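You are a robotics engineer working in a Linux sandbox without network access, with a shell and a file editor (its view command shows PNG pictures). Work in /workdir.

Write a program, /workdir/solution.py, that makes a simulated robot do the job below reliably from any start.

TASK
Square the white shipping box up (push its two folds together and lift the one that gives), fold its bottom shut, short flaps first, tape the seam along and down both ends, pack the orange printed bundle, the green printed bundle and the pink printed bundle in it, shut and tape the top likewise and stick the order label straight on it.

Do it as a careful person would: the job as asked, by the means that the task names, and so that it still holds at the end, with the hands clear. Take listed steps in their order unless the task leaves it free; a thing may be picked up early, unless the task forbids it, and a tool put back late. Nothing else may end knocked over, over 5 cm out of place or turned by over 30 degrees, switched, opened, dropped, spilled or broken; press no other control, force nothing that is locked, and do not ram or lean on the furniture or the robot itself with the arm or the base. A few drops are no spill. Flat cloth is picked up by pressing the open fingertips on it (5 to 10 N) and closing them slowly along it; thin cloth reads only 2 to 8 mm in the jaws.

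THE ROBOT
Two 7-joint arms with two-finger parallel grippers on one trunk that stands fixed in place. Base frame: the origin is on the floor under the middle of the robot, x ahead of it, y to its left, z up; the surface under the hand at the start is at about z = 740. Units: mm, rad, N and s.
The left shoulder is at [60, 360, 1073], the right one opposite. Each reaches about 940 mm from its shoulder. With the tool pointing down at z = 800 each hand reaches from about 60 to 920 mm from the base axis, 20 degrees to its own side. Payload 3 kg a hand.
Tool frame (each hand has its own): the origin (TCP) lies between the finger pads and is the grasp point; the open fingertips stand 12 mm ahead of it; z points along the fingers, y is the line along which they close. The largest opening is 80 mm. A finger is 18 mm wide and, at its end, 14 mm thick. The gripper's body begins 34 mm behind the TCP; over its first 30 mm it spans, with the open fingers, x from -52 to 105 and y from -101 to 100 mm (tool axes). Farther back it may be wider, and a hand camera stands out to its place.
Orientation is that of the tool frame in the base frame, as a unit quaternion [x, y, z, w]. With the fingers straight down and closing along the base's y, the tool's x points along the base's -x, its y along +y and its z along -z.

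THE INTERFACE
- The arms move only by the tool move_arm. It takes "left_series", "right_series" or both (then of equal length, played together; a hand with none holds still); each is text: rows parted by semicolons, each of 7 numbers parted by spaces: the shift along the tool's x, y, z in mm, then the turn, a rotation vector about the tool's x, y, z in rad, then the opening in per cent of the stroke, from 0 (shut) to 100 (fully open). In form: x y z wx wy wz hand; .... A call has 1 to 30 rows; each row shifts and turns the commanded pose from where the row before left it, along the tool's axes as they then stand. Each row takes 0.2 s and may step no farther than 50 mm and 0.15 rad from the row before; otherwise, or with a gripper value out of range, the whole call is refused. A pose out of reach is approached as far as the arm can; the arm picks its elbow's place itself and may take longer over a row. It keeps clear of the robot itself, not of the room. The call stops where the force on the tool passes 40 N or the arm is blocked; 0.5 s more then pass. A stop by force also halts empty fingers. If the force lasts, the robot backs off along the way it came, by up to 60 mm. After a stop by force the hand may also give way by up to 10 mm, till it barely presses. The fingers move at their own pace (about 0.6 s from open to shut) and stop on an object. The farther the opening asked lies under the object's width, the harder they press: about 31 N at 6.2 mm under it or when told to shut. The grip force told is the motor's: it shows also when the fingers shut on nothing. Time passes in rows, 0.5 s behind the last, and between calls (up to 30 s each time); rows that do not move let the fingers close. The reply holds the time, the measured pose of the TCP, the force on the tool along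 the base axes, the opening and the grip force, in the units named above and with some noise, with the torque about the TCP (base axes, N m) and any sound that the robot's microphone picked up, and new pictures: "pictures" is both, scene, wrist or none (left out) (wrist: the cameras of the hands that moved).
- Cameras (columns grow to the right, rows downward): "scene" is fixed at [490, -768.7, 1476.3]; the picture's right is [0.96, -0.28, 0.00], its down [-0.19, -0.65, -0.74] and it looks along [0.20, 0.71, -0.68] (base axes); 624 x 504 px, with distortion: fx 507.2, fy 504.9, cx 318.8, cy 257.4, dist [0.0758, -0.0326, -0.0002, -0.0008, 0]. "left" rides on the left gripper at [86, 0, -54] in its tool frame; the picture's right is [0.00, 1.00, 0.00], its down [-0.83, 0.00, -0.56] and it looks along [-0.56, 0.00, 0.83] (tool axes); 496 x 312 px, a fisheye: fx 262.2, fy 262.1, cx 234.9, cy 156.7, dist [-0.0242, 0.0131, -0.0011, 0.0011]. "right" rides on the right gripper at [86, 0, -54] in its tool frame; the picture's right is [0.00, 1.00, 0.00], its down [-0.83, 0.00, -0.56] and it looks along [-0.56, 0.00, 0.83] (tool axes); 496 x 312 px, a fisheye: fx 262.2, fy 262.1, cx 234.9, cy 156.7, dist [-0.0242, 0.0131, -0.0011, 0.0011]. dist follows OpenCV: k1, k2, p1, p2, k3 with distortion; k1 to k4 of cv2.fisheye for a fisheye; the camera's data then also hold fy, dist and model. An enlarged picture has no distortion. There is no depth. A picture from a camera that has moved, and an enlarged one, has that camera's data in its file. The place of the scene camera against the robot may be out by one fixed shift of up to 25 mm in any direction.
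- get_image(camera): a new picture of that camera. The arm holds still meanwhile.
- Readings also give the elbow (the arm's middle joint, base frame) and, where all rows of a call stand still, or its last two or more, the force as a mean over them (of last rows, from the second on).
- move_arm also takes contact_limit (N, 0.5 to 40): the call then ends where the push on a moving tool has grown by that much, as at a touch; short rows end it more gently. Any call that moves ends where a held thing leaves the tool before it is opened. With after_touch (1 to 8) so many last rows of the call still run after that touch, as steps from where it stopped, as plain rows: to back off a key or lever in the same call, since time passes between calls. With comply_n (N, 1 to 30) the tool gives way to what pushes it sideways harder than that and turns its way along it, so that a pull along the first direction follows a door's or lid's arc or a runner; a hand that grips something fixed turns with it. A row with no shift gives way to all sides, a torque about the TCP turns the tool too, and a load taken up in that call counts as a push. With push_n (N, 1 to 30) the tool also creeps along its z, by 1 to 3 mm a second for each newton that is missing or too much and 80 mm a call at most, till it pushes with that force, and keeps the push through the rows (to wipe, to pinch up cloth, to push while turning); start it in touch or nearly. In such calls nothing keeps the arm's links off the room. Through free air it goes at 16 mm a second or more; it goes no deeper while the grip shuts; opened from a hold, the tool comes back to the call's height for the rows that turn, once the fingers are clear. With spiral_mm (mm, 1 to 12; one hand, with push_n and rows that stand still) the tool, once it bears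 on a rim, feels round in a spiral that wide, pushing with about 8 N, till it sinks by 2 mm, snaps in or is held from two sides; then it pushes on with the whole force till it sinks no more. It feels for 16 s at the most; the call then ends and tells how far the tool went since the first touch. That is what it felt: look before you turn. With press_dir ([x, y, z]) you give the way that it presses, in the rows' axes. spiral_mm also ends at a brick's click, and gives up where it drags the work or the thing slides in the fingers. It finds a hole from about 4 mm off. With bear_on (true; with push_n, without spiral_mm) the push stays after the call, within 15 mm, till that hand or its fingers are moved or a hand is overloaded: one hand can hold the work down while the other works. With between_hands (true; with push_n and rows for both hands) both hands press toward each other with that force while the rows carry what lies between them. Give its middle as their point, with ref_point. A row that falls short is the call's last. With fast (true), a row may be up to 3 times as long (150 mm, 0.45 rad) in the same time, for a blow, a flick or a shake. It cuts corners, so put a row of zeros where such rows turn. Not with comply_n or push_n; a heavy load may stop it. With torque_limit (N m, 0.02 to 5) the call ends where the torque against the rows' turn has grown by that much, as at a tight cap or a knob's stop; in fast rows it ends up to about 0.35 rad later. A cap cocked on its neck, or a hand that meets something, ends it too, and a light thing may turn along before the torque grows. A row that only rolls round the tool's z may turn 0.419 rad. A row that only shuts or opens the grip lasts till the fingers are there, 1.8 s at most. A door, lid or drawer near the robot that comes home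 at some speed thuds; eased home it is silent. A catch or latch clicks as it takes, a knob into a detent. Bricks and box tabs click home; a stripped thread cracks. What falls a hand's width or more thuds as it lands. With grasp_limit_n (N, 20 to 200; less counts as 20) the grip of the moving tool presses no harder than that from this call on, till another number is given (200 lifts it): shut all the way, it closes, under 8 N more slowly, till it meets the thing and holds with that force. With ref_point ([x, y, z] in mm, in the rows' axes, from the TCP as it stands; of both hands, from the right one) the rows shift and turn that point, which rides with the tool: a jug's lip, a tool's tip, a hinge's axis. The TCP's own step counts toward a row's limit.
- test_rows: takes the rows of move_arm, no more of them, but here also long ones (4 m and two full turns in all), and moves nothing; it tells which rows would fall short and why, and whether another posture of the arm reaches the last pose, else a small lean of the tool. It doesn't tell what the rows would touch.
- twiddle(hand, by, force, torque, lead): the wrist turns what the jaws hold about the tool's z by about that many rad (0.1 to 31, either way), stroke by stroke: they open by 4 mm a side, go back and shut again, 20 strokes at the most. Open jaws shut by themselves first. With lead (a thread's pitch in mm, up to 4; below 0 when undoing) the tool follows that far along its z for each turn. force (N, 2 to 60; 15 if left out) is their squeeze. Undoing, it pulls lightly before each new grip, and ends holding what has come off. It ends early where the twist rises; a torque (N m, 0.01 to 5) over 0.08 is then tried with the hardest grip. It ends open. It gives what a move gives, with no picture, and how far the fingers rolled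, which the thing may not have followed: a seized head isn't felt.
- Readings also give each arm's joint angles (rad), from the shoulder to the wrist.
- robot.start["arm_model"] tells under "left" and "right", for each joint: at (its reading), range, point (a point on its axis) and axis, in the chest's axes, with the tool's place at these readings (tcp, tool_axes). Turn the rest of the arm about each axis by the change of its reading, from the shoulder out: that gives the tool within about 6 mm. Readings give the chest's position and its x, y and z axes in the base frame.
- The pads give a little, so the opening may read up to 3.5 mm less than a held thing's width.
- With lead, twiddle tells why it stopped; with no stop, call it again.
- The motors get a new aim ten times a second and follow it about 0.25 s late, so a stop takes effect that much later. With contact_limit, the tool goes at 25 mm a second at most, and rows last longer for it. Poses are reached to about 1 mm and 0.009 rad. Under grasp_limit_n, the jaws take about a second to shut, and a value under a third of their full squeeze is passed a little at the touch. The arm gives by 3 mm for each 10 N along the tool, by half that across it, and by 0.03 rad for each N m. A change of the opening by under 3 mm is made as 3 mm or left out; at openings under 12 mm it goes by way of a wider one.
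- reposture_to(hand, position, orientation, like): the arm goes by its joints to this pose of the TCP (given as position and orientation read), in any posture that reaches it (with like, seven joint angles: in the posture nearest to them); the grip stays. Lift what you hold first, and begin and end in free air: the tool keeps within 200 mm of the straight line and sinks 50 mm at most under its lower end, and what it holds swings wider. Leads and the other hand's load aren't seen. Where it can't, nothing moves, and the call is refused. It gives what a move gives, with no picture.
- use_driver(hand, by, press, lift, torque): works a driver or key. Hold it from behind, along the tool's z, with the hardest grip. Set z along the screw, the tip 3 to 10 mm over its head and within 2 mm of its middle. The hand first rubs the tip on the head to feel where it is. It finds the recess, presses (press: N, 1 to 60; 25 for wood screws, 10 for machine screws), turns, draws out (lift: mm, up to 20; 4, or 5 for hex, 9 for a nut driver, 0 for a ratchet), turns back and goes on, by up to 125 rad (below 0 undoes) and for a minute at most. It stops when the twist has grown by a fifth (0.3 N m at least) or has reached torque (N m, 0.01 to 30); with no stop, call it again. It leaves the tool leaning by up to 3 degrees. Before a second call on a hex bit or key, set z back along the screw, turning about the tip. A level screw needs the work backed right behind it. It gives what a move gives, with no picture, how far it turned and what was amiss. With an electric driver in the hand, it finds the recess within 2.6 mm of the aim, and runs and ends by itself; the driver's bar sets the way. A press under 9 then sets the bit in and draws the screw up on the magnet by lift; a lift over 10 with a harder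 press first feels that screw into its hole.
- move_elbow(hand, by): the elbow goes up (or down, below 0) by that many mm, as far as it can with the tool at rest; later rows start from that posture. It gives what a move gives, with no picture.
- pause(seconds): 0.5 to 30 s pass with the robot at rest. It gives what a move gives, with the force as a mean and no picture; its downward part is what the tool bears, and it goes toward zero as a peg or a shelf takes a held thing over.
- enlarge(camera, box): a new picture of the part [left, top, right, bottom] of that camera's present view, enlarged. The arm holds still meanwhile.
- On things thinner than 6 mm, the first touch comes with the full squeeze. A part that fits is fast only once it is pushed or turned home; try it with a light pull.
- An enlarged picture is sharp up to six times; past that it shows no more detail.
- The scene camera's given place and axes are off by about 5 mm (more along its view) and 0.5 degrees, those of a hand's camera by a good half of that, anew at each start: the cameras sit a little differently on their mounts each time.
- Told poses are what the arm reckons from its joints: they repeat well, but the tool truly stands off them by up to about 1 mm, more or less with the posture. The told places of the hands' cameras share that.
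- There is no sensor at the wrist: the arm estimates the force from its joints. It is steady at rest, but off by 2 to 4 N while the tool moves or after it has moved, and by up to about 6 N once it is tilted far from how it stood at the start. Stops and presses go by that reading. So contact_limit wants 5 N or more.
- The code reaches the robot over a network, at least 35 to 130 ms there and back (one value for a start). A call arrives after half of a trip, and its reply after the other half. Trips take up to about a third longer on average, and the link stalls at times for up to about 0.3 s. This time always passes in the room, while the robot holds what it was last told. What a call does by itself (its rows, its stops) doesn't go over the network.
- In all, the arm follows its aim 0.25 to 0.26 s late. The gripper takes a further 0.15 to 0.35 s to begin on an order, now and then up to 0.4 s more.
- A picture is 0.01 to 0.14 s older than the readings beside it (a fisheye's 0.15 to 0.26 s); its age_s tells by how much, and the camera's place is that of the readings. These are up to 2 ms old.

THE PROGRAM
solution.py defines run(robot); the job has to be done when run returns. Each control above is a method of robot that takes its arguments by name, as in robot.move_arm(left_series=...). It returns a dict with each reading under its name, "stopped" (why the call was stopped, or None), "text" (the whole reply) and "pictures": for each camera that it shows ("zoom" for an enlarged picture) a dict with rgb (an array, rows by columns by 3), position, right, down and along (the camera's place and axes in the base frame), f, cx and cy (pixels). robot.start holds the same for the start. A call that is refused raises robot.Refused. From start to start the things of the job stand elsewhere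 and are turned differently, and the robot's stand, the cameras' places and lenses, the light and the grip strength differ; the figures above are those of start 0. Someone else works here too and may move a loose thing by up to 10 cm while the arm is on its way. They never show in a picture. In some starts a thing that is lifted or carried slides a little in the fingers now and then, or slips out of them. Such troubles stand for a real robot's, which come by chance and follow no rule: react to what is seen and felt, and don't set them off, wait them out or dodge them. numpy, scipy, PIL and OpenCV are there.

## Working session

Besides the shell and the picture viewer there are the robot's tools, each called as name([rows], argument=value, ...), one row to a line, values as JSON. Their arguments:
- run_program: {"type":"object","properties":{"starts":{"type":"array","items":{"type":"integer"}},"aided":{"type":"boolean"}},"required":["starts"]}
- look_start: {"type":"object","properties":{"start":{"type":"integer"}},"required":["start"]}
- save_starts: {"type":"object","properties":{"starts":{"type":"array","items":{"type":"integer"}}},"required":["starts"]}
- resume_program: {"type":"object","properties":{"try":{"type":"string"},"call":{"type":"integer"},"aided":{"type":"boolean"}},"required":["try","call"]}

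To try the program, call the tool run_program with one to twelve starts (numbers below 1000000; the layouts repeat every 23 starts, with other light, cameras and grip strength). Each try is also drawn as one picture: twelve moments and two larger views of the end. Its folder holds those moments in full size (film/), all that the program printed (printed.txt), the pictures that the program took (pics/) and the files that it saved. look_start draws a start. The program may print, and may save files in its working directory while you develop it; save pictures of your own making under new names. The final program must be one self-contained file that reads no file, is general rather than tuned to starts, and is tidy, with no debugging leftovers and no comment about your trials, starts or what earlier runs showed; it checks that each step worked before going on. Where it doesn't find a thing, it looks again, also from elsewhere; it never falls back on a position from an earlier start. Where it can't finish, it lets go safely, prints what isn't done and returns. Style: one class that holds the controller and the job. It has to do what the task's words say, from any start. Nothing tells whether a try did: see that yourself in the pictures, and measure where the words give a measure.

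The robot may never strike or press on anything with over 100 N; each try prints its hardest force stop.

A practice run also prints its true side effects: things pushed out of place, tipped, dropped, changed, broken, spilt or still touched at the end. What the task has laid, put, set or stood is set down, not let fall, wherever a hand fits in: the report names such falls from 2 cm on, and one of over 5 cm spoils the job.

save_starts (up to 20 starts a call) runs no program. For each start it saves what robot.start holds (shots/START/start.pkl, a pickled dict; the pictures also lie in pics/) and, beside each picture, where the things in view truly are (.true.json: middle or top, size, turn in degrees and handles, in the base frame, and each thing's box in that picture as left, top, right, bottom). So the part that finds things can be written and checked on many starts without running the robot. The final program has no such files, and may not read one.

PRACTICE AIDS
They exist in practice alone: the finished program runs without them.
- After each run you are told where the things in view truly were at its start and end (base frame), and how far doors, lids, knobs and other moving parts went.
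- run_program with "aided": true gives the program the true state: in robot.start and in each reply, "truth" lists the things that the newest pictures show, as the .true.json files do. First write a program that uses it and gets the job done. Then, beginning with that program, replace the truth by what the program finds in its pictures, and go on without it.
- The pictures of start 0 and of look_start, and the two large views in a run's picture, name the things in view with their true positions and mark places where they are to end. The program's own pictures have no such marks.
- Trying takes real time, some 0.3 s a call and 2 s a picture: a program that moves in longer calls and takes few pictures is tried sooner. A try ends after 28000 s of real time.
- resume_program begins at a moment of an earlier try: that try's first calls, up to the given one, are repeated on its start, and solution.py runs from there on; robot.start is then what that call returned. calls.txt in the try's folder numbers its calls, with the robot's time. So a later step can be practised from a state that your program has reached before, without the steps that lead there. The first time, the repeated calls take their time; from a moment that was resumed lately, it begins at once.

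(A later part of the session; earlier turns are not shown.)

```bash
cd /workdir; ls; wc -l src/*.py; cat dev/steps.py; cat dev/mk.py
```

```text
dev
pics
runs
shots
solution.py
src
start0
  155 src/a_head.py
  231 src/b_vision.py
  156 src/c_ctrl.py
  167 src/d_look.py
  731 src/e_job.py
   47 src/y_aids.py
    8 src/y_exp.py
   75 src/z_dev.py
 1570 total
NAMES = 'survey open tip short carry long tape1 flip splay orange green pink shorts top tape2 label home'.split()
STEPS = [(name, lambda s, i=i: s.steps()[i][1]()) for i, name in enumerate(NAMES)]
import sys, glob, pickle
# usage: mk.py [stop=..] [resume=try:step] [trace=0/1] [aids=0/1]
o = dict(a.split('=') for a in sys.argv[1:])
src = ''.join(open(f).read() for f in sorted(glob.glob('/workdir/src/[a-x]_*.py')))
res = tuple(o['resume'].split(':')) if 'resume' in o else None
dev = open('/workdir/src/z_dev.py').read().replace('#AIDS', open('/workdir/src/y_aids.py').read() + open('/workdir/src/y_exp.py').read())
src += '\nRESUME = %r\nSTOP = %r\nTRACE = %s\nGUNLOG = %s\nQUIET = %s\n' % (res, o.get('stop'), o.get('trace', '0'), o.get('gunlog', '0'), o.get('quiet', '0')) + open('/workdir/dev/steps.py').read() + dev
open('/workdir/solution.py', 'w').write(src); compile(src, 'solution.py', 'exec')
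if res: print('resume', res[0], 'call', pickle.load(open('/workdir/runs/%s/at_%s.pkl' % res, 'rb'))[0])
```

```bash
cd /workdir; cat src/a_head.py; cat src/c_ctrl.py
```

```text
"""Erect, tape, pack, seal and label a shipping box with two arms.

Lengths are in mm and angles in degrees. A spot is (x, y, yaw) on the table; its
axes are u (along the thing) and n (to the left of u). A hand's pose is (place of
the TCP, rotation matrix), and a waypoint is a pose with the opening in per cent.
"""
from contextlib import suppress
from functools import partial
from itertools import product

import cv2
import numpy as np
from scipy.spatial.transform import Rotation

X, Y, Z = np.eye(3)
HANDS = ('left', 'right')
SIDE = {'left': 1, 'right': -1}
TABLE = 740.0
SHOULDER = {'left': np.array([60.0, 360.0, 1073.0]), 'right': np.array([60.0, -360.0, 1073.0])}
WRIST, REACH, APART = 210.0, 790.0, 270.0

# The hand in its own axes, and its bulky parts as (middle, half length in x, half length in y).
TIP, FINGER_HALF, FINGER_THICK = 12.0, 9.0, 14.0
HAND_PARTS = [([0.0, 0.0, -34.0], 32.0, 101.0), ([0.0, 0.0, -90.0], 32.0, 101.0), ([60.0, 0.0, -60.0], 45.0, 25.0)]

# The box: lengths between its creases, and outer half sizes.
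LONG, WIDE, DEEP, FLAP, CARD = 270.0, 160.0, 91.0, 80.0, 3.4
HALF_LONG, HALF_WIDE = 138.5, 83.4
# Heights of the short and the long flaps' creases, upside down and upright.
CREASES = {'bottom': (909.0, 912.0), 'top': (830.0, 832.5)}
FLOOR = 748.0

BUNDLE = np.array([245.0, 42.0, 28.0])
COLOURS = ('orange', 'green', 'pink')
# Ways to take a bundle: the hand's pitch and roll, and how far from the middle.
GRASPS = [(10.0, roll, off_centre) for roll in (0.0, -6.0, 6.0, -12.0, 12.0) for off_centre in (45.0, 65.0)]

# The tape gun as it lies, from the middle of its handle.
GUN_HEIGHT, GUN_HANDLE = 769.0, 22.0
GUN_GRIP, GUN_LEAN = np.array([65.0, 0.0, 1.0]), 5.0
ROLLER, ROLLER_RADIUS = np.array([235.0, -33.0, 0.0]), 12.0
TAPE_END, END_LEAN = 42.0, 80.0

LABEL = np.array([114.0, 76.0])
LABEL_HEIGHT, LABEL_ASIDE = 815.0, 38.0

# What each thing covers of the table, as discs (along, aside, radius); the label's includes its feeder.
FOOTPRINTS = {
    'gun': [(along, 0.0, 13.0) for along in range(-55, 70, 15)] + [(131.0, 26.0, 57.0), (235.0, -33.0, 25.0)],
    'label': [(along, aside, 0.0) for along in range(-36, 90, 20) for aside in (-59.0, 59.0)]
             + [(-57.0, aside, 0.0) for aside in (-38.0, 0.0, 38.0)],
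    'box': [(along, aside, 20.0) for along in range(-120, 121, 30) for aside in range(-140, 141, 35)],
    **{colour: [(along, 0.0, 22.0) for along in range(-105, 106, 21)] for colour in COLOURS},
}

# Joint angles that the arms keep near to in each kind of work.
POSTURES = {
    'home': {'left': [-0.06, -0.25, -0.06, 2.2, 0.0, 1.2, -0.12],
             'right': [0.06, -0.25, 0.06, 2.2, 0.0, 1.2, 0.12]},
    'tip': {'left': [-0.18, -0.11, 0.09, 2.36, 1.59, 1.22, -0.17],
            'right': [0.17, -0.11, -0.3, 2.35, 1.54, 1.22, -0.17]},
    'turn': {'left': [0.09, 0.6, -0.06, 1.4, 1.25, 1.7, -2.04],
             'right': [0.14, 0.0, -0.3, 2.3, 1.45, 1.3, -2.26]},
}


def unit(vector):
    return np.asarray(vector, float) / np.linalg.norm(vector)


def turn(axis, angle):
    return Rotation.from_rotvec(unit(axis) * np.radians(angle)).as_matrix()


def cos(angle):
    return np.cos(np.radians(angle))


def sin(angle):
    return np.sin(np.radians(angle))


def frame(z, x):
    """The rotation whose z axis is z and whose x axis is nearest to x."""
    z = unit(z)
    x = unit(x - z * (x @ z))
    return np.column_stack([x, np.cross(z, x), z])


def axes(spot, height=0.0):
    """A spot's middle at some height, and its axes u and n."""
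    x, y, yaw = spot[:3]
    return np.array([x, y, height]), turn(Z, yaw) @ X, turn(Z, yaw) @ Y


def downward(camera, lean=0.0, toward=None):
    """Fingers down with the camera on the given side, the wrist leaning toward a side."""
    return turn(np.cross(Z, camera if toward is None else toward), lean) @ frame(-Z, camera)


def resting(point, normal, rotation, opening=0.0):
    """The waypoint at which the fingertips just touch a face around a point."""
    across = FINGER_THICK + 0.4 * opening
    lift = FINGER_HALF * abs(rotation[:, 0] @ normal) + across * abs(rotation[:, 1] @ normal)
    return point + lift * normal - TIP * rotation[:, 2], rotation, opening


def shifted(waypoint, shift):
    return (waypoint[0] + shift, *waypoint[1:])


def raised(waypoint, height):
    return shifted(waypoint, max(0.0, height - waypoint[0][2]) * Z)


def bearing(vector):
    return np.degrees(np.arctan2(vector[1], vector[0]))


def stretch(hand, waypoint):
    """How far the wrist is from the shoulder."""
    return np.linalg.norm(waypoint[0] - WRIST * waypoint[1][:, 2] - SHOULDER[hand])


def clearance(spot, half_long, half_wide, things):
    """How far a rectangle on the table stays from things, given by their names and spots."""
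    discs = np.vstack([np.array(FOOTPRINTS[name]) @ turn(Z, where[2]).T + [*(where[:2] - spot[:2]), 0.0]
                       for name, where in things.items()]) @ turn(Z, spot[2])
    beyond = np.abs(discs[:, :2]) - [half_long, half_wide]
    return np.min(np.linalg.norm(np.maximum(beyond, 0.0), axis=1) + np.minimum(beyond.max(1), 0.0) - discs[:, 2])


def hand_clearance(waypoint, things):
    """How far the gripper's body and its camera stay from tall things, with the fingers about down."""
    place, rotation = waypoint[:2]
    return min(clearance([*(place + rotation @ middle)[:2], bearing(rotation[:, 0])],
                         half_x, half_y * np.hypot(*rotation[:2, 1]), things) for middle, half_x, half_y in HAND_PARTS)


def reaching(hand, place, rotation):
    """A pose, leaned about its fingertips toward the shoulder as far as the arm needs to get there."""
    tip = place + TIP * rotation[:, 2]
    for lean in range(25):
        leaned = turn(np.cross(Z, SHOULDER[hand] - tip), lean) @ rotation
        if stretch(hand, (tip - TIP * leaned[:, 2], leaned)) < REACH + 6.0:
            break
    return tip - TIP * leaned[:, 2], leaned


def last_joint(hand, waypoint):
    """About where the last joint stands with the fingers down; it runs from -209 to 119."""
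    angle = bearing(-waypoint[1][:, 0]) - bearing(waypoint[0] - SHOULDER[hand])
    return (SIDE[hand] * angle + 225.0) % 360.0 - 225.0


class Packer:
    """Drives the robot through the job. A step that cannot be done raises RuntimeError."""

    def __init__(self, robot):
        self.robot = robot
        self.reading = dict(robot.start)
        self.aim = {hand: self.pose(hand) for hand in HANDS}
        self.opening = {hand: 100.0 for hand in HANDS}
        self.heard = ''
        self.mounts = {hand: np.zeros(3) for hand in HANDS}
        self.pictures = []
        self.things = {}
        self.table_edge = None
        self.box = None
        self.corner = None
        self.state = 'flat'
        self.held = None
        self.put_down = None

    # ------------------------------------------------------------ controller

    def pose(self, hand):
        return (np.array(self.reading[hand + '_position'], float),
                Rotation.from_quat(self.reading[hand + '_orientation']).as_matrix())

    def force(self, hand):
        return np.array(self.reading[hand + '_contact_force'], float)

    def torque(self, hand):
        return np.array(self.reading[hand + '_ft_torque'], float)

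    def width(self, hand):
        return self.reading[hand + '_width']

    def holds(self, hand, thickness):
        return abs(self.width(hand) - thickness) < 4.5

    def hears(self, sound):
        """Tell whether a sound has come since it was last asked for."""
        came, self.heard = sound in self.heard, self.heard.replace(sound, '')
        return came

    def note(self, reply):
        self.reading.update(reply)
        self.heard += str(reply.get('heard') or '')
        return reply

    def move(self, left=None, right=None, step=45.0, swing=8.0, settle=0, may_stop=False, **options):
        """Play waypoints with one hand or both in step; tell whether they got to the end.

        A waypoint may be short or hold None for what stays as it is. No row goes
        farther than step or turns more than swing; settle rows stand still at the end.
        """
        ways = {hand: way if isinstance(way, list) else [way]
                for hand, way in zip(HANDS, (left, right)) if way is not None}
        tracks = {hand: [(*self.aim[hand], self.opening[hand])] for hand in ways}
        for index in range(max(map(len, ways.values()))):
            legs, count = {}, 1
            for hand, way in ways.items():
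                start, given = tracks[hand][-1], (*way[min(index, len(way) - 1)], None, None)
                place, rotation, opening = (old if new is None else new for old, new in zip(start, given))
                place, rotation = reaching(hand, np.asarray(place, float), rotation)
                shift = place - start[0]
                spin = Rotation.from_matrix(start[1].T @ rotation).as_rotvec()
                legs[hand] = start, shift, spin, opening
                rows = max(np.linalg.norm(shift) / step, np.degrees(np.linalg.norm(spin)) / swing)
                count = max(count, int(np.ceil(rows)))
            for hand, (start, shift, spin, opening) in legs.items():
                tracks[hand] += [(start[0] + shift * part,
                                  start[1] @ Rotation.from_rotvec(spin * part).as_matrix(), opening)
                                 for part in np.arange(1, count + 1) / count]
        for track in tracks.values():
            track += [track[-1]] * settle
        total = len(track)
        for first in range(0, total - 1, 30):
            parts = {hand: track[first:first + 31] for hand, track in tracks.items()}
            series = {hand + '_series': self.rows(part) for hand, part in parts.items()}
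            reply = self.note(self.robot.move_arm(**series, **options))
            for hand, part in parts.items():
                self.aim[hand], self.opening[hand] = part[-1][:2], part[-1][2]
            why = reply['stopped'] or ('a pose is out of reach' if 'out of reach' in reply['text'] else None)
            if why:
                self.aim.update({hand: self.pose(hand) for hand in (HANDS if reply['stopped'] else ways)})
                if not may_stop:
                    raise RuntimeError(why)
                return False
        return True

    @staticmethod
    def rows(track):
        return '; '.join(
            '%.3f %.3f %.3f %.6f %.6f %.6f %.1f' % (
                *(before.T @ (place - origin)), *Rotation.from_matrix(before.T @ rotation).as_rotvec(), opening)
            for (origin, before, _), (place, rotation, opening) in zip(track, track[1:]))

    def both(self, waypoint, stages, **options):
        """Move both hands through waypoint(hand, *stage) for each stage."""
        return self.move(*([waypoint(hand, *stage) for stage in stages] for hand in HANDS), **options)

    def grip(self, opening, *hands):
        self.move(**{hand: (None, None, opening) for hand in hands}, settle=4, may_stop=True)

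    def rise(self, height, *hands, **options):
        """Take hands straight up to at least this height."""
        self.move(**{hand: raised(self.aim[hand], height) for hand in hands or HANDS}, **options)

    def travel(self, height, left=None, right=None, **options):
        """Bring hands over their waypoints at this height or more; they swivel well apart, each the way it can."""
        goals = {hand: raised(goal, height) for hand, goal in zip(HANDS, (left, right)) if goal is not None}
        starts = {hand: raised(self.aim[hand], height) if hand in goals else self.aim[hand] for hand in HANDS}
        joints = {hand: (last_joint(hand, starts[hand]), last_joint(hand, goal)) for hand, goal in goals.items()}
        ways = {hand: [starts[hand]] for hand in goals}
        if max(abs(first - last) for first, last in joints.values()) > 25.0:
            for part in 0.0, 0.5, 1.0:
                places = {hand: start[0] + part * (goals.get(hand, start)[0] - start[0]) for hand, start in starts.items()}
                gap = places['left'] - places['right']
                lack = max(0.0, np.sqrt(max(0.0, APART ** 2 - gap[0] ** 2)) - gap[1]) / len(goals)
                for hand, goal in goals.items():
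                    heading = bearing(places[hand] - SHOULDER[hand]) + SIDE[hand] * np.mean(joints[hand])
                    rotation = {0.0: starts[hand][1], 0.5: downward(turn(Z, heading) @ -X), 1.0: goal[1]}[part]
                    ways[hand].append((places[hand] + SIDE[hand] * lack * Y, rotation))
        self.move(**{hand: way + [goals[hand]] for hand, way in ways.items()}, **options)
        self.true_up(*goals)

    def true_up(self, *hands):
        """In free air, take out what the reckoned aim has drifted from the pose that the arm tells."""
        for hand in hands:
            (place, rotation), (aimed_place, aimed) = self.pose(hand), self.aim[hand]
            error = Rotation.from_matrix(aimed.T @ rotation).as_rotvec()
            if np.linalg.norm(place - aimed_place) > 1.5 or np.linalg.norm(error) > 0.012:
                self.aim[hand] = place, aimed @ Rotation.from_rotvec(0.6 * error).as_matrix()

    def wait(self, seconds):
        self.note(self.robot.pause(seconds=seconds))

    def repose(self, hand, waypoint, posture):
        place, rotation = reaching(hand, *waypoint[:2])
        self.note(self.robot.reposture_to(hand=hand, position=place.tolist(), like=POSTURES[posture][hand],
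                                          orientation=Rotation.from_matrix(rotation).as_quat().tolist()))
        self.aim[hand] = self.pose(hand)

    def go_home(self, *hands):
        hands = hands or HANDS
        self.rise(1100.0, *hands, may_stop=True)
        for hand in hands:
            self.repose(hand, (np.array([520.0, 300.0 * SIDE[hand], 1130.0]), downward(-X)), 'home')

    def hover(self, centre, side, apart, height):
        """Hold both hands above a thing, their cameras looking in from two sides."""
        self.travel(height, *((centre + SIDE[hand] * apart * side, downward(SIDE[hand] * side)) for hand in HANDS),
                    settle=1)

    def peer(self, hand, centre, height):
        """Hold one hand where its camera has a thing on the table in full view."""
        self.travel(height, **{hand: (centre - 50.0 * X, downward(-X))}, settle=1)
```

```bash
cd /workdir; cat src/b_vision.py; cat src/d_look.py
```

```text
# ---------------------------------------------------------------- finding things
# A model is a list of features (tone, points, inward) in a thing's own axes. With
# inward given, the tone steps up across the points; with None, it is high at them.

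def project(picture, points):
    """The columns and rows at which a hand's fisheye sees points."""
    view = np.array([picture['right'], picture['down'], picture['along']], np.float32)
    x, y, z = np.moveaxis((points - picture['position']).astype(np.float32) @ view.T, -1, 0)
    radius = np.hypot(x, y) + np.float32(1e-6)
    angle = np.arctan2(radius, z)
    scale = angle * np.polyval(np.float32([*picture['dist'][3::-1], 1.0]), angle * angle) / radius
    return picture['f'] * x * scale + picture['cx'], picture['fy'] * y * scale + picture['cy']


def tones(rgb):
    """Maps of a picture's brightness and colours, scaled so that 1 is a clear difference."""
    red, green, blue = np.log(cv2.GaussianBlur(rgb.astype(np.float32), (0, 0), 0.6) + 8.0).transpose(2, 0, 1)
    hues = {'orange': np.minimum(red - green, green - blue), 'pink': np.minimum(red - green, 3.0 * (blue - green) + 0.1),
            'green': green - np.maximum(red, blue), 'red': red - green - np.abs(green - blue)}
    return {'light': red / 0.25, 'blue': (blue - red) / 0.2,
            'rim': cv2.morphologyEx(red - blue, cv2.MORPH_TOPHAT, np.ones((7, 7))) / 0.09 - 0.45,
            **{hue: np.maximum(level - 0.1, 0.0) / 0.2 for hue, level in hues.items()}}


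def sample(picture, tone, points, spread=0):
    """A tone at points (rows, columns, 3), its peaks widened by spread pixels; NaN out of view."""
    maps = picture['tones']
    if spread and (tone, spread) not in maps:
        maps[tone, spread] = cv2.GaussianBlur(cv2.dilate(maps[tone], np.ones((2 * spread - 1,) * 2)), (0, 0), spread / 2)
    columns, rows = project(picture, points)
    return cv2.remap(maps[tone, spread] if spread else maps[tone], columns.astype(np.float32), rows.astype(np.float32),
                     cv2.INTER_LINEAR, borderMode=cv2.BORDER_CONSTANT, borderValue=np.nan)


def match(pictures, model, poses, width):
    """How well a model fits, from 0 to 1, at each pose (x, y, yaw, rise), to within width."""
    def placed(points):
        cosine, sine = cos(poses[:, 2:3]), sin(poses[:, 2:3])
        return np.stack([poses[:, :1] + cosine * points[:, 0] - sine * points[:, 1],
                         poses[:, 1:2] + sine * points[:, 0] + cosine * points[:, 1], poses[:, 3:4] + points[:, 2]], -1)

    total = seen = 0.0
    for tone, points, inward in model:
        spots = [placed(points)] if inward is None else [placed(points + side * width * inward) for side in (1, -1)]
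        for picture in pictures:
            if inward is None:
                level = sample(picture, tone, spots[0], max(1, round(width)))
            else:
                level = sample(picture, tone, spots[0]) - sample(picture, tone, spots[1])
            total, seen = total + np.nansum(np.tanh(level), 1), seen + np.isfinite(level).sum(1)
    return total / np.maximum(seen, sum(len(points) for _, points, _ in model))


def fit(pictures, build, guess, spans, step=8.0):
    """Search the poses (x, y, yaw, rise, shape) within spans of a guess; return the best and its match."""
    size = max(np.hypot(*points[:, :2].T).max() for _, points, _ in build(guess[4]))
    scale = np.array([1.0, 1.0, 70.0 / size, 1.0, 0.5])

    def grid(centre, counts, pace):
        lines = [value + pace * unit_step * np.arange(-count, count + 1)
                 for value, count, unit_step in zip(centre, counts, scale)]
        return np.stack(np.meshgrid(*lines), -1).reshape(-1, 5)

    def scores(poses, width):
        result = np.zeros(len(poses))
        for shape in np.unique(poses[:, 4]):
            same = np.flatnonzero(poses[:, 4] == shape)
            for part in np.array_split(same, len(same) // 2000 + 1):
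                result[part] = match(pictures, build(shape), poses[part].astype(np.float32), width)
        return result

    poses = grid(guess, np.round(np.array(spans) / scale / step).astype(int), step)
    rough, found = scores(poses, 0.9 * step), []
    for _ in range(4):
        pose = poses[np.argmax(rough)]
        rough[np.abs((poses - pose) / scale).max(1) < 2.1 * step] = -1.0
        for pace, width in (step / 2, 0.7 * step), (step / 4, 0.4 * step), (step / 8, step / 4), (step / 20, step / 4):
            for _ in range(6):
                near = grid(pose, np.sign(spans).astype(int), pace)
                before, pose = pose, near[np.argmax(scores(near, width))]
                if np.allclose(before, pose):
                    break
        found.append((pose, scores(pose[None], 0.4 * step)[0]))
    return max(found, key=lambda each: each[1])


def edge(tone, start, end, inward=None, count=10):
    return tone, np.linspace(start, end, 2 * count + 1)[1::2], None if inward is None else unit(inward)


def sides(tone, half_long, half_wide, height, count, middle=(0.0, 0.0)):
    """The two edges along x of a level rectangle."""
    return [edge(tone, *([middle[0] + end * half_long, middle[1] + side * half_wide, height] for end in (-1, 1)), -side * Y, count)
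            for side in (-1, 1)]


def ends(tone, half_long, half_wide, height, count, middle=(0.0, 0.0)):
    """The two edges along y of a level rectangle."""
    return [edge(tone, *([middle[0] + end * half_long, middle[1] + side * half_wide, height] for side in (-1, 1)), -end * X, count)
            for end in (-1, 1)]


def outline(tone, half_long, half_wide, height, count, middle=(0.0, 0.0)):
    return (sides(tone, half_long, half_wide, height, count, middle)
            + ends(tone, half_long, half_wide, height, count, middle))


def pads_model(opening):
    """The dark pads against the grey fingers, for a hand that points down with its camera behind."""
    features = []
    for side in -1, 1:
        tip, heel, far = np.array([[-8.0, 9.3, -11.5], [-8.0, 9.3, 4.0], [10.0, 9.3, 4.0]]) * [1, side, 1] + side * opening / 2 * Y
        features += [edge('light', tip, heel, side * Y, 6), edge('light', heel, far, side * Y + Z, 6),
                     edge('light', tip, tip - 7.0 * side * Y, -Z, 4)]
    return features


def flat_model(_):
    return outline('light', (LONG + WIDE) / 2, FLAP + DEEP / 2, TABLE + 10.0, 14)


def sleeve_model(corner):
    """The top wall of the sleeve as it lies, and the end wall that leans away from the left hand."""
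    slope, half = cos(corner) * X + sin(corner) * Z, (FLAP + DEEP / 2) * Y
    foot = (TABLE + 2 * CARD) * Z - (LONG + WIDE * cos(corner)) / 2 * X
    return (outline('light', LONG / 2, half[1], foot[2] + WIDE * slope[2], 12, (WIDE / 2 * slope[0], 0.0))
            + [edge('light', foot + side * half, foot + side * half + WIDE * slope, -side * Y, 6) for side in (-1, 1)]
            + [edge('light', foot - half, foot + half, slope, 8)])


def rims(height, corner, short):
    """The brown cut edges of flaps that stand upright."""
    across = (WIDE + CARD) / 2 * np.array([cos(corner), sin(corner), 0.0])
    pairs = [(side * across, 131.0 * X) for side in (-1, 1)] + [(end * 136.0 * X, 0.94 * across) for end in (-1, 1) if short]
    return [edge('rim', height * Z + middle - half, height * Z + middle + half, count=14) for middle, half in pairs]


def upturned_model(corner):
    return rims(CREASES['bottom'][1] + FLAP, corner, True)


def half_shut_model(_):
    """Upside down, with the short flaps folded in."""
    flaps = [ends('light', FLAP / 2, 50.0, CREASES['bottom'][0], 7, (end * (LONG - FLAP) / 2, 0.0)) for end in (-1, 1)]
    return rims(CREASES['bottom'][1] + FLAP, 90.0, False) + flaps[0] + flaps[1]


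def upright_model(_):
    return rims(CREASES['top'][1] + FLAP, 90.0, True)


def spread_model(angle):
    """Upright, with the long flaps bent out by an angle."""
    features = []
    for side in -1, 1:
        out, crease = sin(angle) * side * Y + cos(angle) * Z, side * (WIDE + CARD) / 2 * Y + CREASES['top'][1] * Z
        for start in crease, crease + FLAP * out:
            features.append(edge('light', start - 125.0 * X, start + 125.0 * X, out if start is crease else -out))
        features += [edge('light', crease + 133.0 * end * X, crease + 133.0 * end * X + FLAP * out, -end * X, 7) for end in (-1, 1)]
    return features


def shut_model(height):
    """The white top on either side of the tape."""
    return (sides('light', 130.0, HALF_WIDE - 1.0, height, 12)
            + ends('light', 136.0, 22.0, height, 6, (0.0, -56.0)) + ends('light', 136.0, 22.0, height, 6, (0.0, 56.0)))


def packed_model(colour, height, _):
    """A bundle's coloured end caps."""
    caps = [outline(colour, 8.6, BUNDLE[1] / 2, height, 3, (end * 114.0, 0.0)) for end in (-1, 1)]
    return caps[0] + caps[1]


def held_model(colour, middle, pitch):
    """A bundle about the point where it is held, its far end tipped down by pitch."""
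    features = packed_model(colour, BUNDLE[2] / 2, None) + sides('light', 40.0, BUNDLE[1] / 2, BUNDLE[2] / 2, 6, (40.0, 0.0))
    return [(tone, (points + middle) @ turn(Y, pitch).T, turn(Y, pitch) @ inward) for tone, points, inward in features]


def bundle_model(colour, height, _):
    return packed_model(colour, height, _) + sides('light', 100.0, BUNDLE[1] / 2, height, 6)


def gun_model(_):
    """The red handle and the red hub of the roll."""
    around = np.array([turn(Z, angle) @ X for angle in range(0, 360, 18)])
    return sides('red', 55.0, 11.5, 774.0, 10, (5.0, 0.0)) + [('red', [131.0, 26.0, 793.0] + 35.5 * around, -around)]


def label_model(_):
    return outline('light', LABEL[0] / 2, LABEL[1] / 2, LABEL_HEIGHT, 8)


def stuck_label_model(_):
    """The label's edges where it lies over the tape."""
    half_long, half_wide, height = *LABEL / 2, CREASES['top'][1] + CARD / 2
    return ([edge('orange', [-half_long, half_wide, height], [half_long, half_wide, height], Y, 7)]
            + [edge('orange', [end * half_long, half_wide - 12.0, height], [end * half_long, half_wide, height], end * X, 6)
               for end in (-1, 1)])


def table_model(_):
    return [edge('blue', [0.0, -600.0, TABLE], [0.0, 600.0, TABLE], X, 80)]


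def tape_model(height):
    return [edge('orange', [-130.0, aside, height], [130.0, aside, height], count=13) for aside in (-12.0, 12.0)]


# The states of the box: model, its shape and the shape's span, least match, and the hands' height for a look.
STATES = {
    'flat': (flat_model, 0.0, 0.0, 0.6, 1030.0),
    'sleeve': (sleeve_model, 72.0, 30.0, 0.45, 1100.0),
    'upturned': (upturned_model, 90.0, 20.0, 0.33, 1170.0),
    'half shut': (half_shut_model, 0.0, 0.0, 0.55, 1170.0),
    'bottom shut': (shut_model, CREASES['bottom'][1] + CARD / 2, 0.0, 0.6, 1100.0),
    'upright': (upright_model, 0.0, 0.0, 0.33, 1090.0),
    'spread': (spread_model, 78.0, 12.0, 0.55, 1090.0),
    'top shut': (shut_model, CREASES['top'][1] + CARD / 2, 0.0, 0.65, 1020.0),
}
# The things on the table: model, least match, and the middle and spans of where they may lie.
THINGS = {
    'gun': (gun_model, 0.55, (700.0, -340.0, 0.0), (200.0, 260.0, 80.0)),
    'label': (label_model, 0.5, (800.0, -520.0, 0.0), (220.0, 220.0, 45.0)),
    **{colour: (partial(bundle_model, colour, TABLE + BUNDLE[2]), 0.4, (770.0, 230.0, 0.0), (230.0, 470.0, 90.0))
       for colour in COLOURS},
}



    # ------------------------------------------------------------ looking

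    def look(self, *hands):
        """Take new pictures with these hands."""
        self.pictures = []
        for hand in hands or HANDS:
            picture = self.note(self.robot.get_image(camera=hand))['pictures'][hand]
            place = picture['position'] + self.mounts[hand] @ [picture['right'], picture['down'], picture['along']]
            self.pictures.append({**picture, 'position': place, 'tones': tones(picture['rgb'])})

    def find(self, model, spot, spans, step=8.0, shape=(0.0, 0.0)):
        """Fit a model to the last pictures; return its spot, its shape and how well it matches."""
        pose, quality = fit(self.pictures, model, [*spot, 0.0, shape[0]], [*spans, 0.0, shape[1]], step)
        return pose[:3], pose[4], quality

    def calibrate(self, hand):
        """Find how the camera sits on its mount from where it sees the open fingers."""
        self.look(hand)
        place, rotation = self.pose(hand)
        guess = [*place[:2], bearing(-rotation[:, 0]), place[2], self.width(hand)]
        pose, quality = fit(self.pictures, pads_model, guess, [10.0, 10.0, 0.0, 10.0, 0.0], 2.0)
        if quality > 0.7:
            self.mounts[hand] += [self.pictures[0][axis] @ (place - pose[[0, 1, 3]]) for axis in ('right', 'down', 'along')]

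    def search(self, *names):
        """Look over the whole table, from one place after another, until these things are found."""
        missing = list(names)
        for ahead, aside, height in (520.0, 300.0, 1130.0), (620.0, 180.0, 1080.0), (600.0, 450.0, 1060.0):
            self.travel(height, *(([ahead, SIDE[hand] * aside, height], downward(-X)) for hand in HANDS), settle=1)
            self.look()
            for name in list(missing):
                model, least, middle, spans = THINGS[name]
                spot, _, quality = self.find(model, middle, spans)
                if quality >= least:
                    self.things[name] = spot
                    missing.remove(name)
            if not missing:
                return
        raise RuntimeError('not found: ' + ', '.join(missing))

    def survey(self):
        """Find the table's edge and everything on the table."""
        for hand in HANDS:
            self.calibrate(hand)
        self.go_home()
        self.search(*THINGS)
        self.table_edge = self.find(table_model, (550.0, 0.0, 0.0), (90.0, 0.0, 0.0))[0][0]
        self.box = self.find(flat_model, (720.0, 0.0, -90.0), (130.0, 220.0, 28.0), 12.0)[0]
        self.look_at_box('flat')

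    def look_at(self, name, hand, height):
        """Find a thing on the table anew from right above it, following it if it has been moved."""
        model, least, _, spans = THINGS[name]
        for _ in range(4):
            guess = self.things[name]
            self.peer(hand, axes(guess)[0] + 50.0 * (name == 'gun') * X, height)
            self.look(hand)
            spot, _, quality = self.find(model, guess, (120.0, 120.0, spans[2]))
            if quality < least:
                self.go_home(hand)
                self.search(name)
                continue
            self.things[name] = spot
            if np.linalg.norm((spot - guess)[:2]) < 40.0:
                return
        raise RuntimeError('not found: ' + name)

    def look_at_box(self, *states):
        """Find the box from above, and which of these states it is in."""
        height, wider = max(STATES[state][4] for state in states), 0.0
        for _ in range(4):
            centre, u, n = axes(self.box)
            side, apart = (-u, 160.0) if self.box[2] < -55.0 else (n, 85.0)
            self.hover(centre, side, apart + 20.0 * wider, min(1190.0, height + 40.0 * wider))
            self.look()
            found = []
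            for state in states:
                model, *shape, least, _ = STATES[state]
                spans = np.array([110.0, 110.0, 16.0]) + wider * np.array([30.0, 30.0, 12.0])
                spot, corner, quality = self.find(model, self.box, spans, 10.0, shape)
                if quality >= least:
                    found.append((quality, state, spot, corner))
            if not found:
                wider += 1.0
                continue
            _, self.state, self.box, self.corner = max(found, key=lambda each: each[0])
            if np.linalg.norm(self.box[:2] - centre[:2]) < 50.0:
                return
        raise RuntimeError('the box is not seen as ' + ' or '.join(states))

    def sees_box(self, state, otherwise):
        self.look_at_box(state, otherwise)
        return self.state == state

    def look_at_held_flaps(self, end):
        """See that the long flaps lie shut under the left hand, and where the box now stands."""
        centre, u, n = axes(self.box, CREASES[end][1] + 190.0)
        self.move(right=(centre + 55.0 * u - 85.0 * n, downward(-n)), settle=1)
        self.look('right')
        spot, _, quality = self.find(shut_model, self.box, (25.0, 25.0, 8.0), 6.0, (CREASES[end][1] + CARD / 2, 0.0))
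        self.log('held flaps', quality, spot - self.box)
        if quality < 0.45:
            raise RuntimeError('the long flaps are not shut')
        self.box = spot

    def sees_gun_below(self):
        """From just over the handle, see that the gun still lies where it was found."""
        self.look('right')
        spot, _, quality = self.find(gun_model, self.things['gun'], (24.0, 24.0, 8.0), 4.0)
        self.log('below', quality, spot - self.things['gun'])
        return quality > 0.45 and np.all(np.abs(spot - self.things['gun']) < [9.0, 7.0, 4.0])

    def sees_gun_at(self, place):
        self.look_at('gun', 'right', 1030.0)
        self.log('back', self.things['gun'] - place)
        return np.all(np.abs(self.things['gun'] - place) < [12.0, 12.0, 6.0])

    def sees_label_on_feeder(self):
        self.look('right')
        quality = self.find(label_model, self.things['label'], (12.0, 12.0, 6.0), 6.0)[2]
        self.log('feeder', quality)
        return quality > 0.6

    def sees_label_on_box(self):
        """See that the label lies straight on the top, by the piece of tape that it covers."""
        self.go_home()
        self.look_at_box('top shut')
        centre, _, n = axes(self.box)
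        spot, _, quality = self.find(stuck_label_model, (*(centre - LABEL_ASIDE * n)[:2], self.box[2]), (40.0, 16.0, 12.0), 4.0)
        self.log('label', quality, spot - self.box)
        self.log_label()
        return quality > 0.6 and abs(spot[2] - self.box[2]) < 5.0

    def sees_tape(self, end):
        quality = self.find(tape_model, self.box, (0.0, 12.0, 4.0), 4.0, (CREASES[end][1] + CARD / 2, 0.0))[2]
        self.log('tape', quality)
        return quality > 0.75

    def sees_packed(self, colour):
        self.look_at_box('spread')
        model = partial(packed_model, colour, FLOOR + BUNDLE[2])
        spot, _, quality = self.find(model, self.box, (30.0, 60.0, 12.0), 6.0, (0.0, 0.0))
        self.log('packed', quality)
        self.log_box(colour)
        return quality > 0.35

    def look_at_held_bundle(self, hand, colour):
        """Let the other hand see how the bundle sits in the fingers, and where the box stands under it."""
        watcher = HANDS[hand == 'left']
        centre, _, n = axes(self.box, 1130.0)
        out = SIDE[watcher] * n
        self.travel(1130.0, **{watcher: (centre + 215.0 * out, downward(out, 12.0))}, settle=1)
        self.look(watcher)
        spot, _, quality = self.find(spread_model, self.box, (110.0, 110.0, 16.0), 10.0, (self.corner, 0.0))
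        self.log('box', quality, spot - self.box)
        if quality > 0.5 and np.linalg.norm((spot - self.box)[:2]) > 6.0:
            self.box = spot
        (place, rotation), picture = self.pose(hand), self.pictures[0]
        middle, lying = self.held[0] @ self.held[1], rotation @ self.held[1]
        seen = {**picture, 'position': (picture['position'] - place) @ lying,
                **{axis: picture[axis] @ lying for axis in ('right', 'down', 'along')}}
        (along, *_, pitch), quality = fit([seen], partial(held_model, colour, middle), [0.0, 0.0, 0.0, 0.0, 10.0],
                                          (36.0, 0.0, 0.0, 0.0, 24.0), 6.0)
        self.log('held', quality, along, pitch)
        if quality < 0.22:
            raise RuntimeError('the %s bundle is not seen in the hand' % colour)
        self.held = self.held[1] @ (turn(Y, pitch) @ middle + along * X), self.held[1] @ turn(Y, pitch)
```

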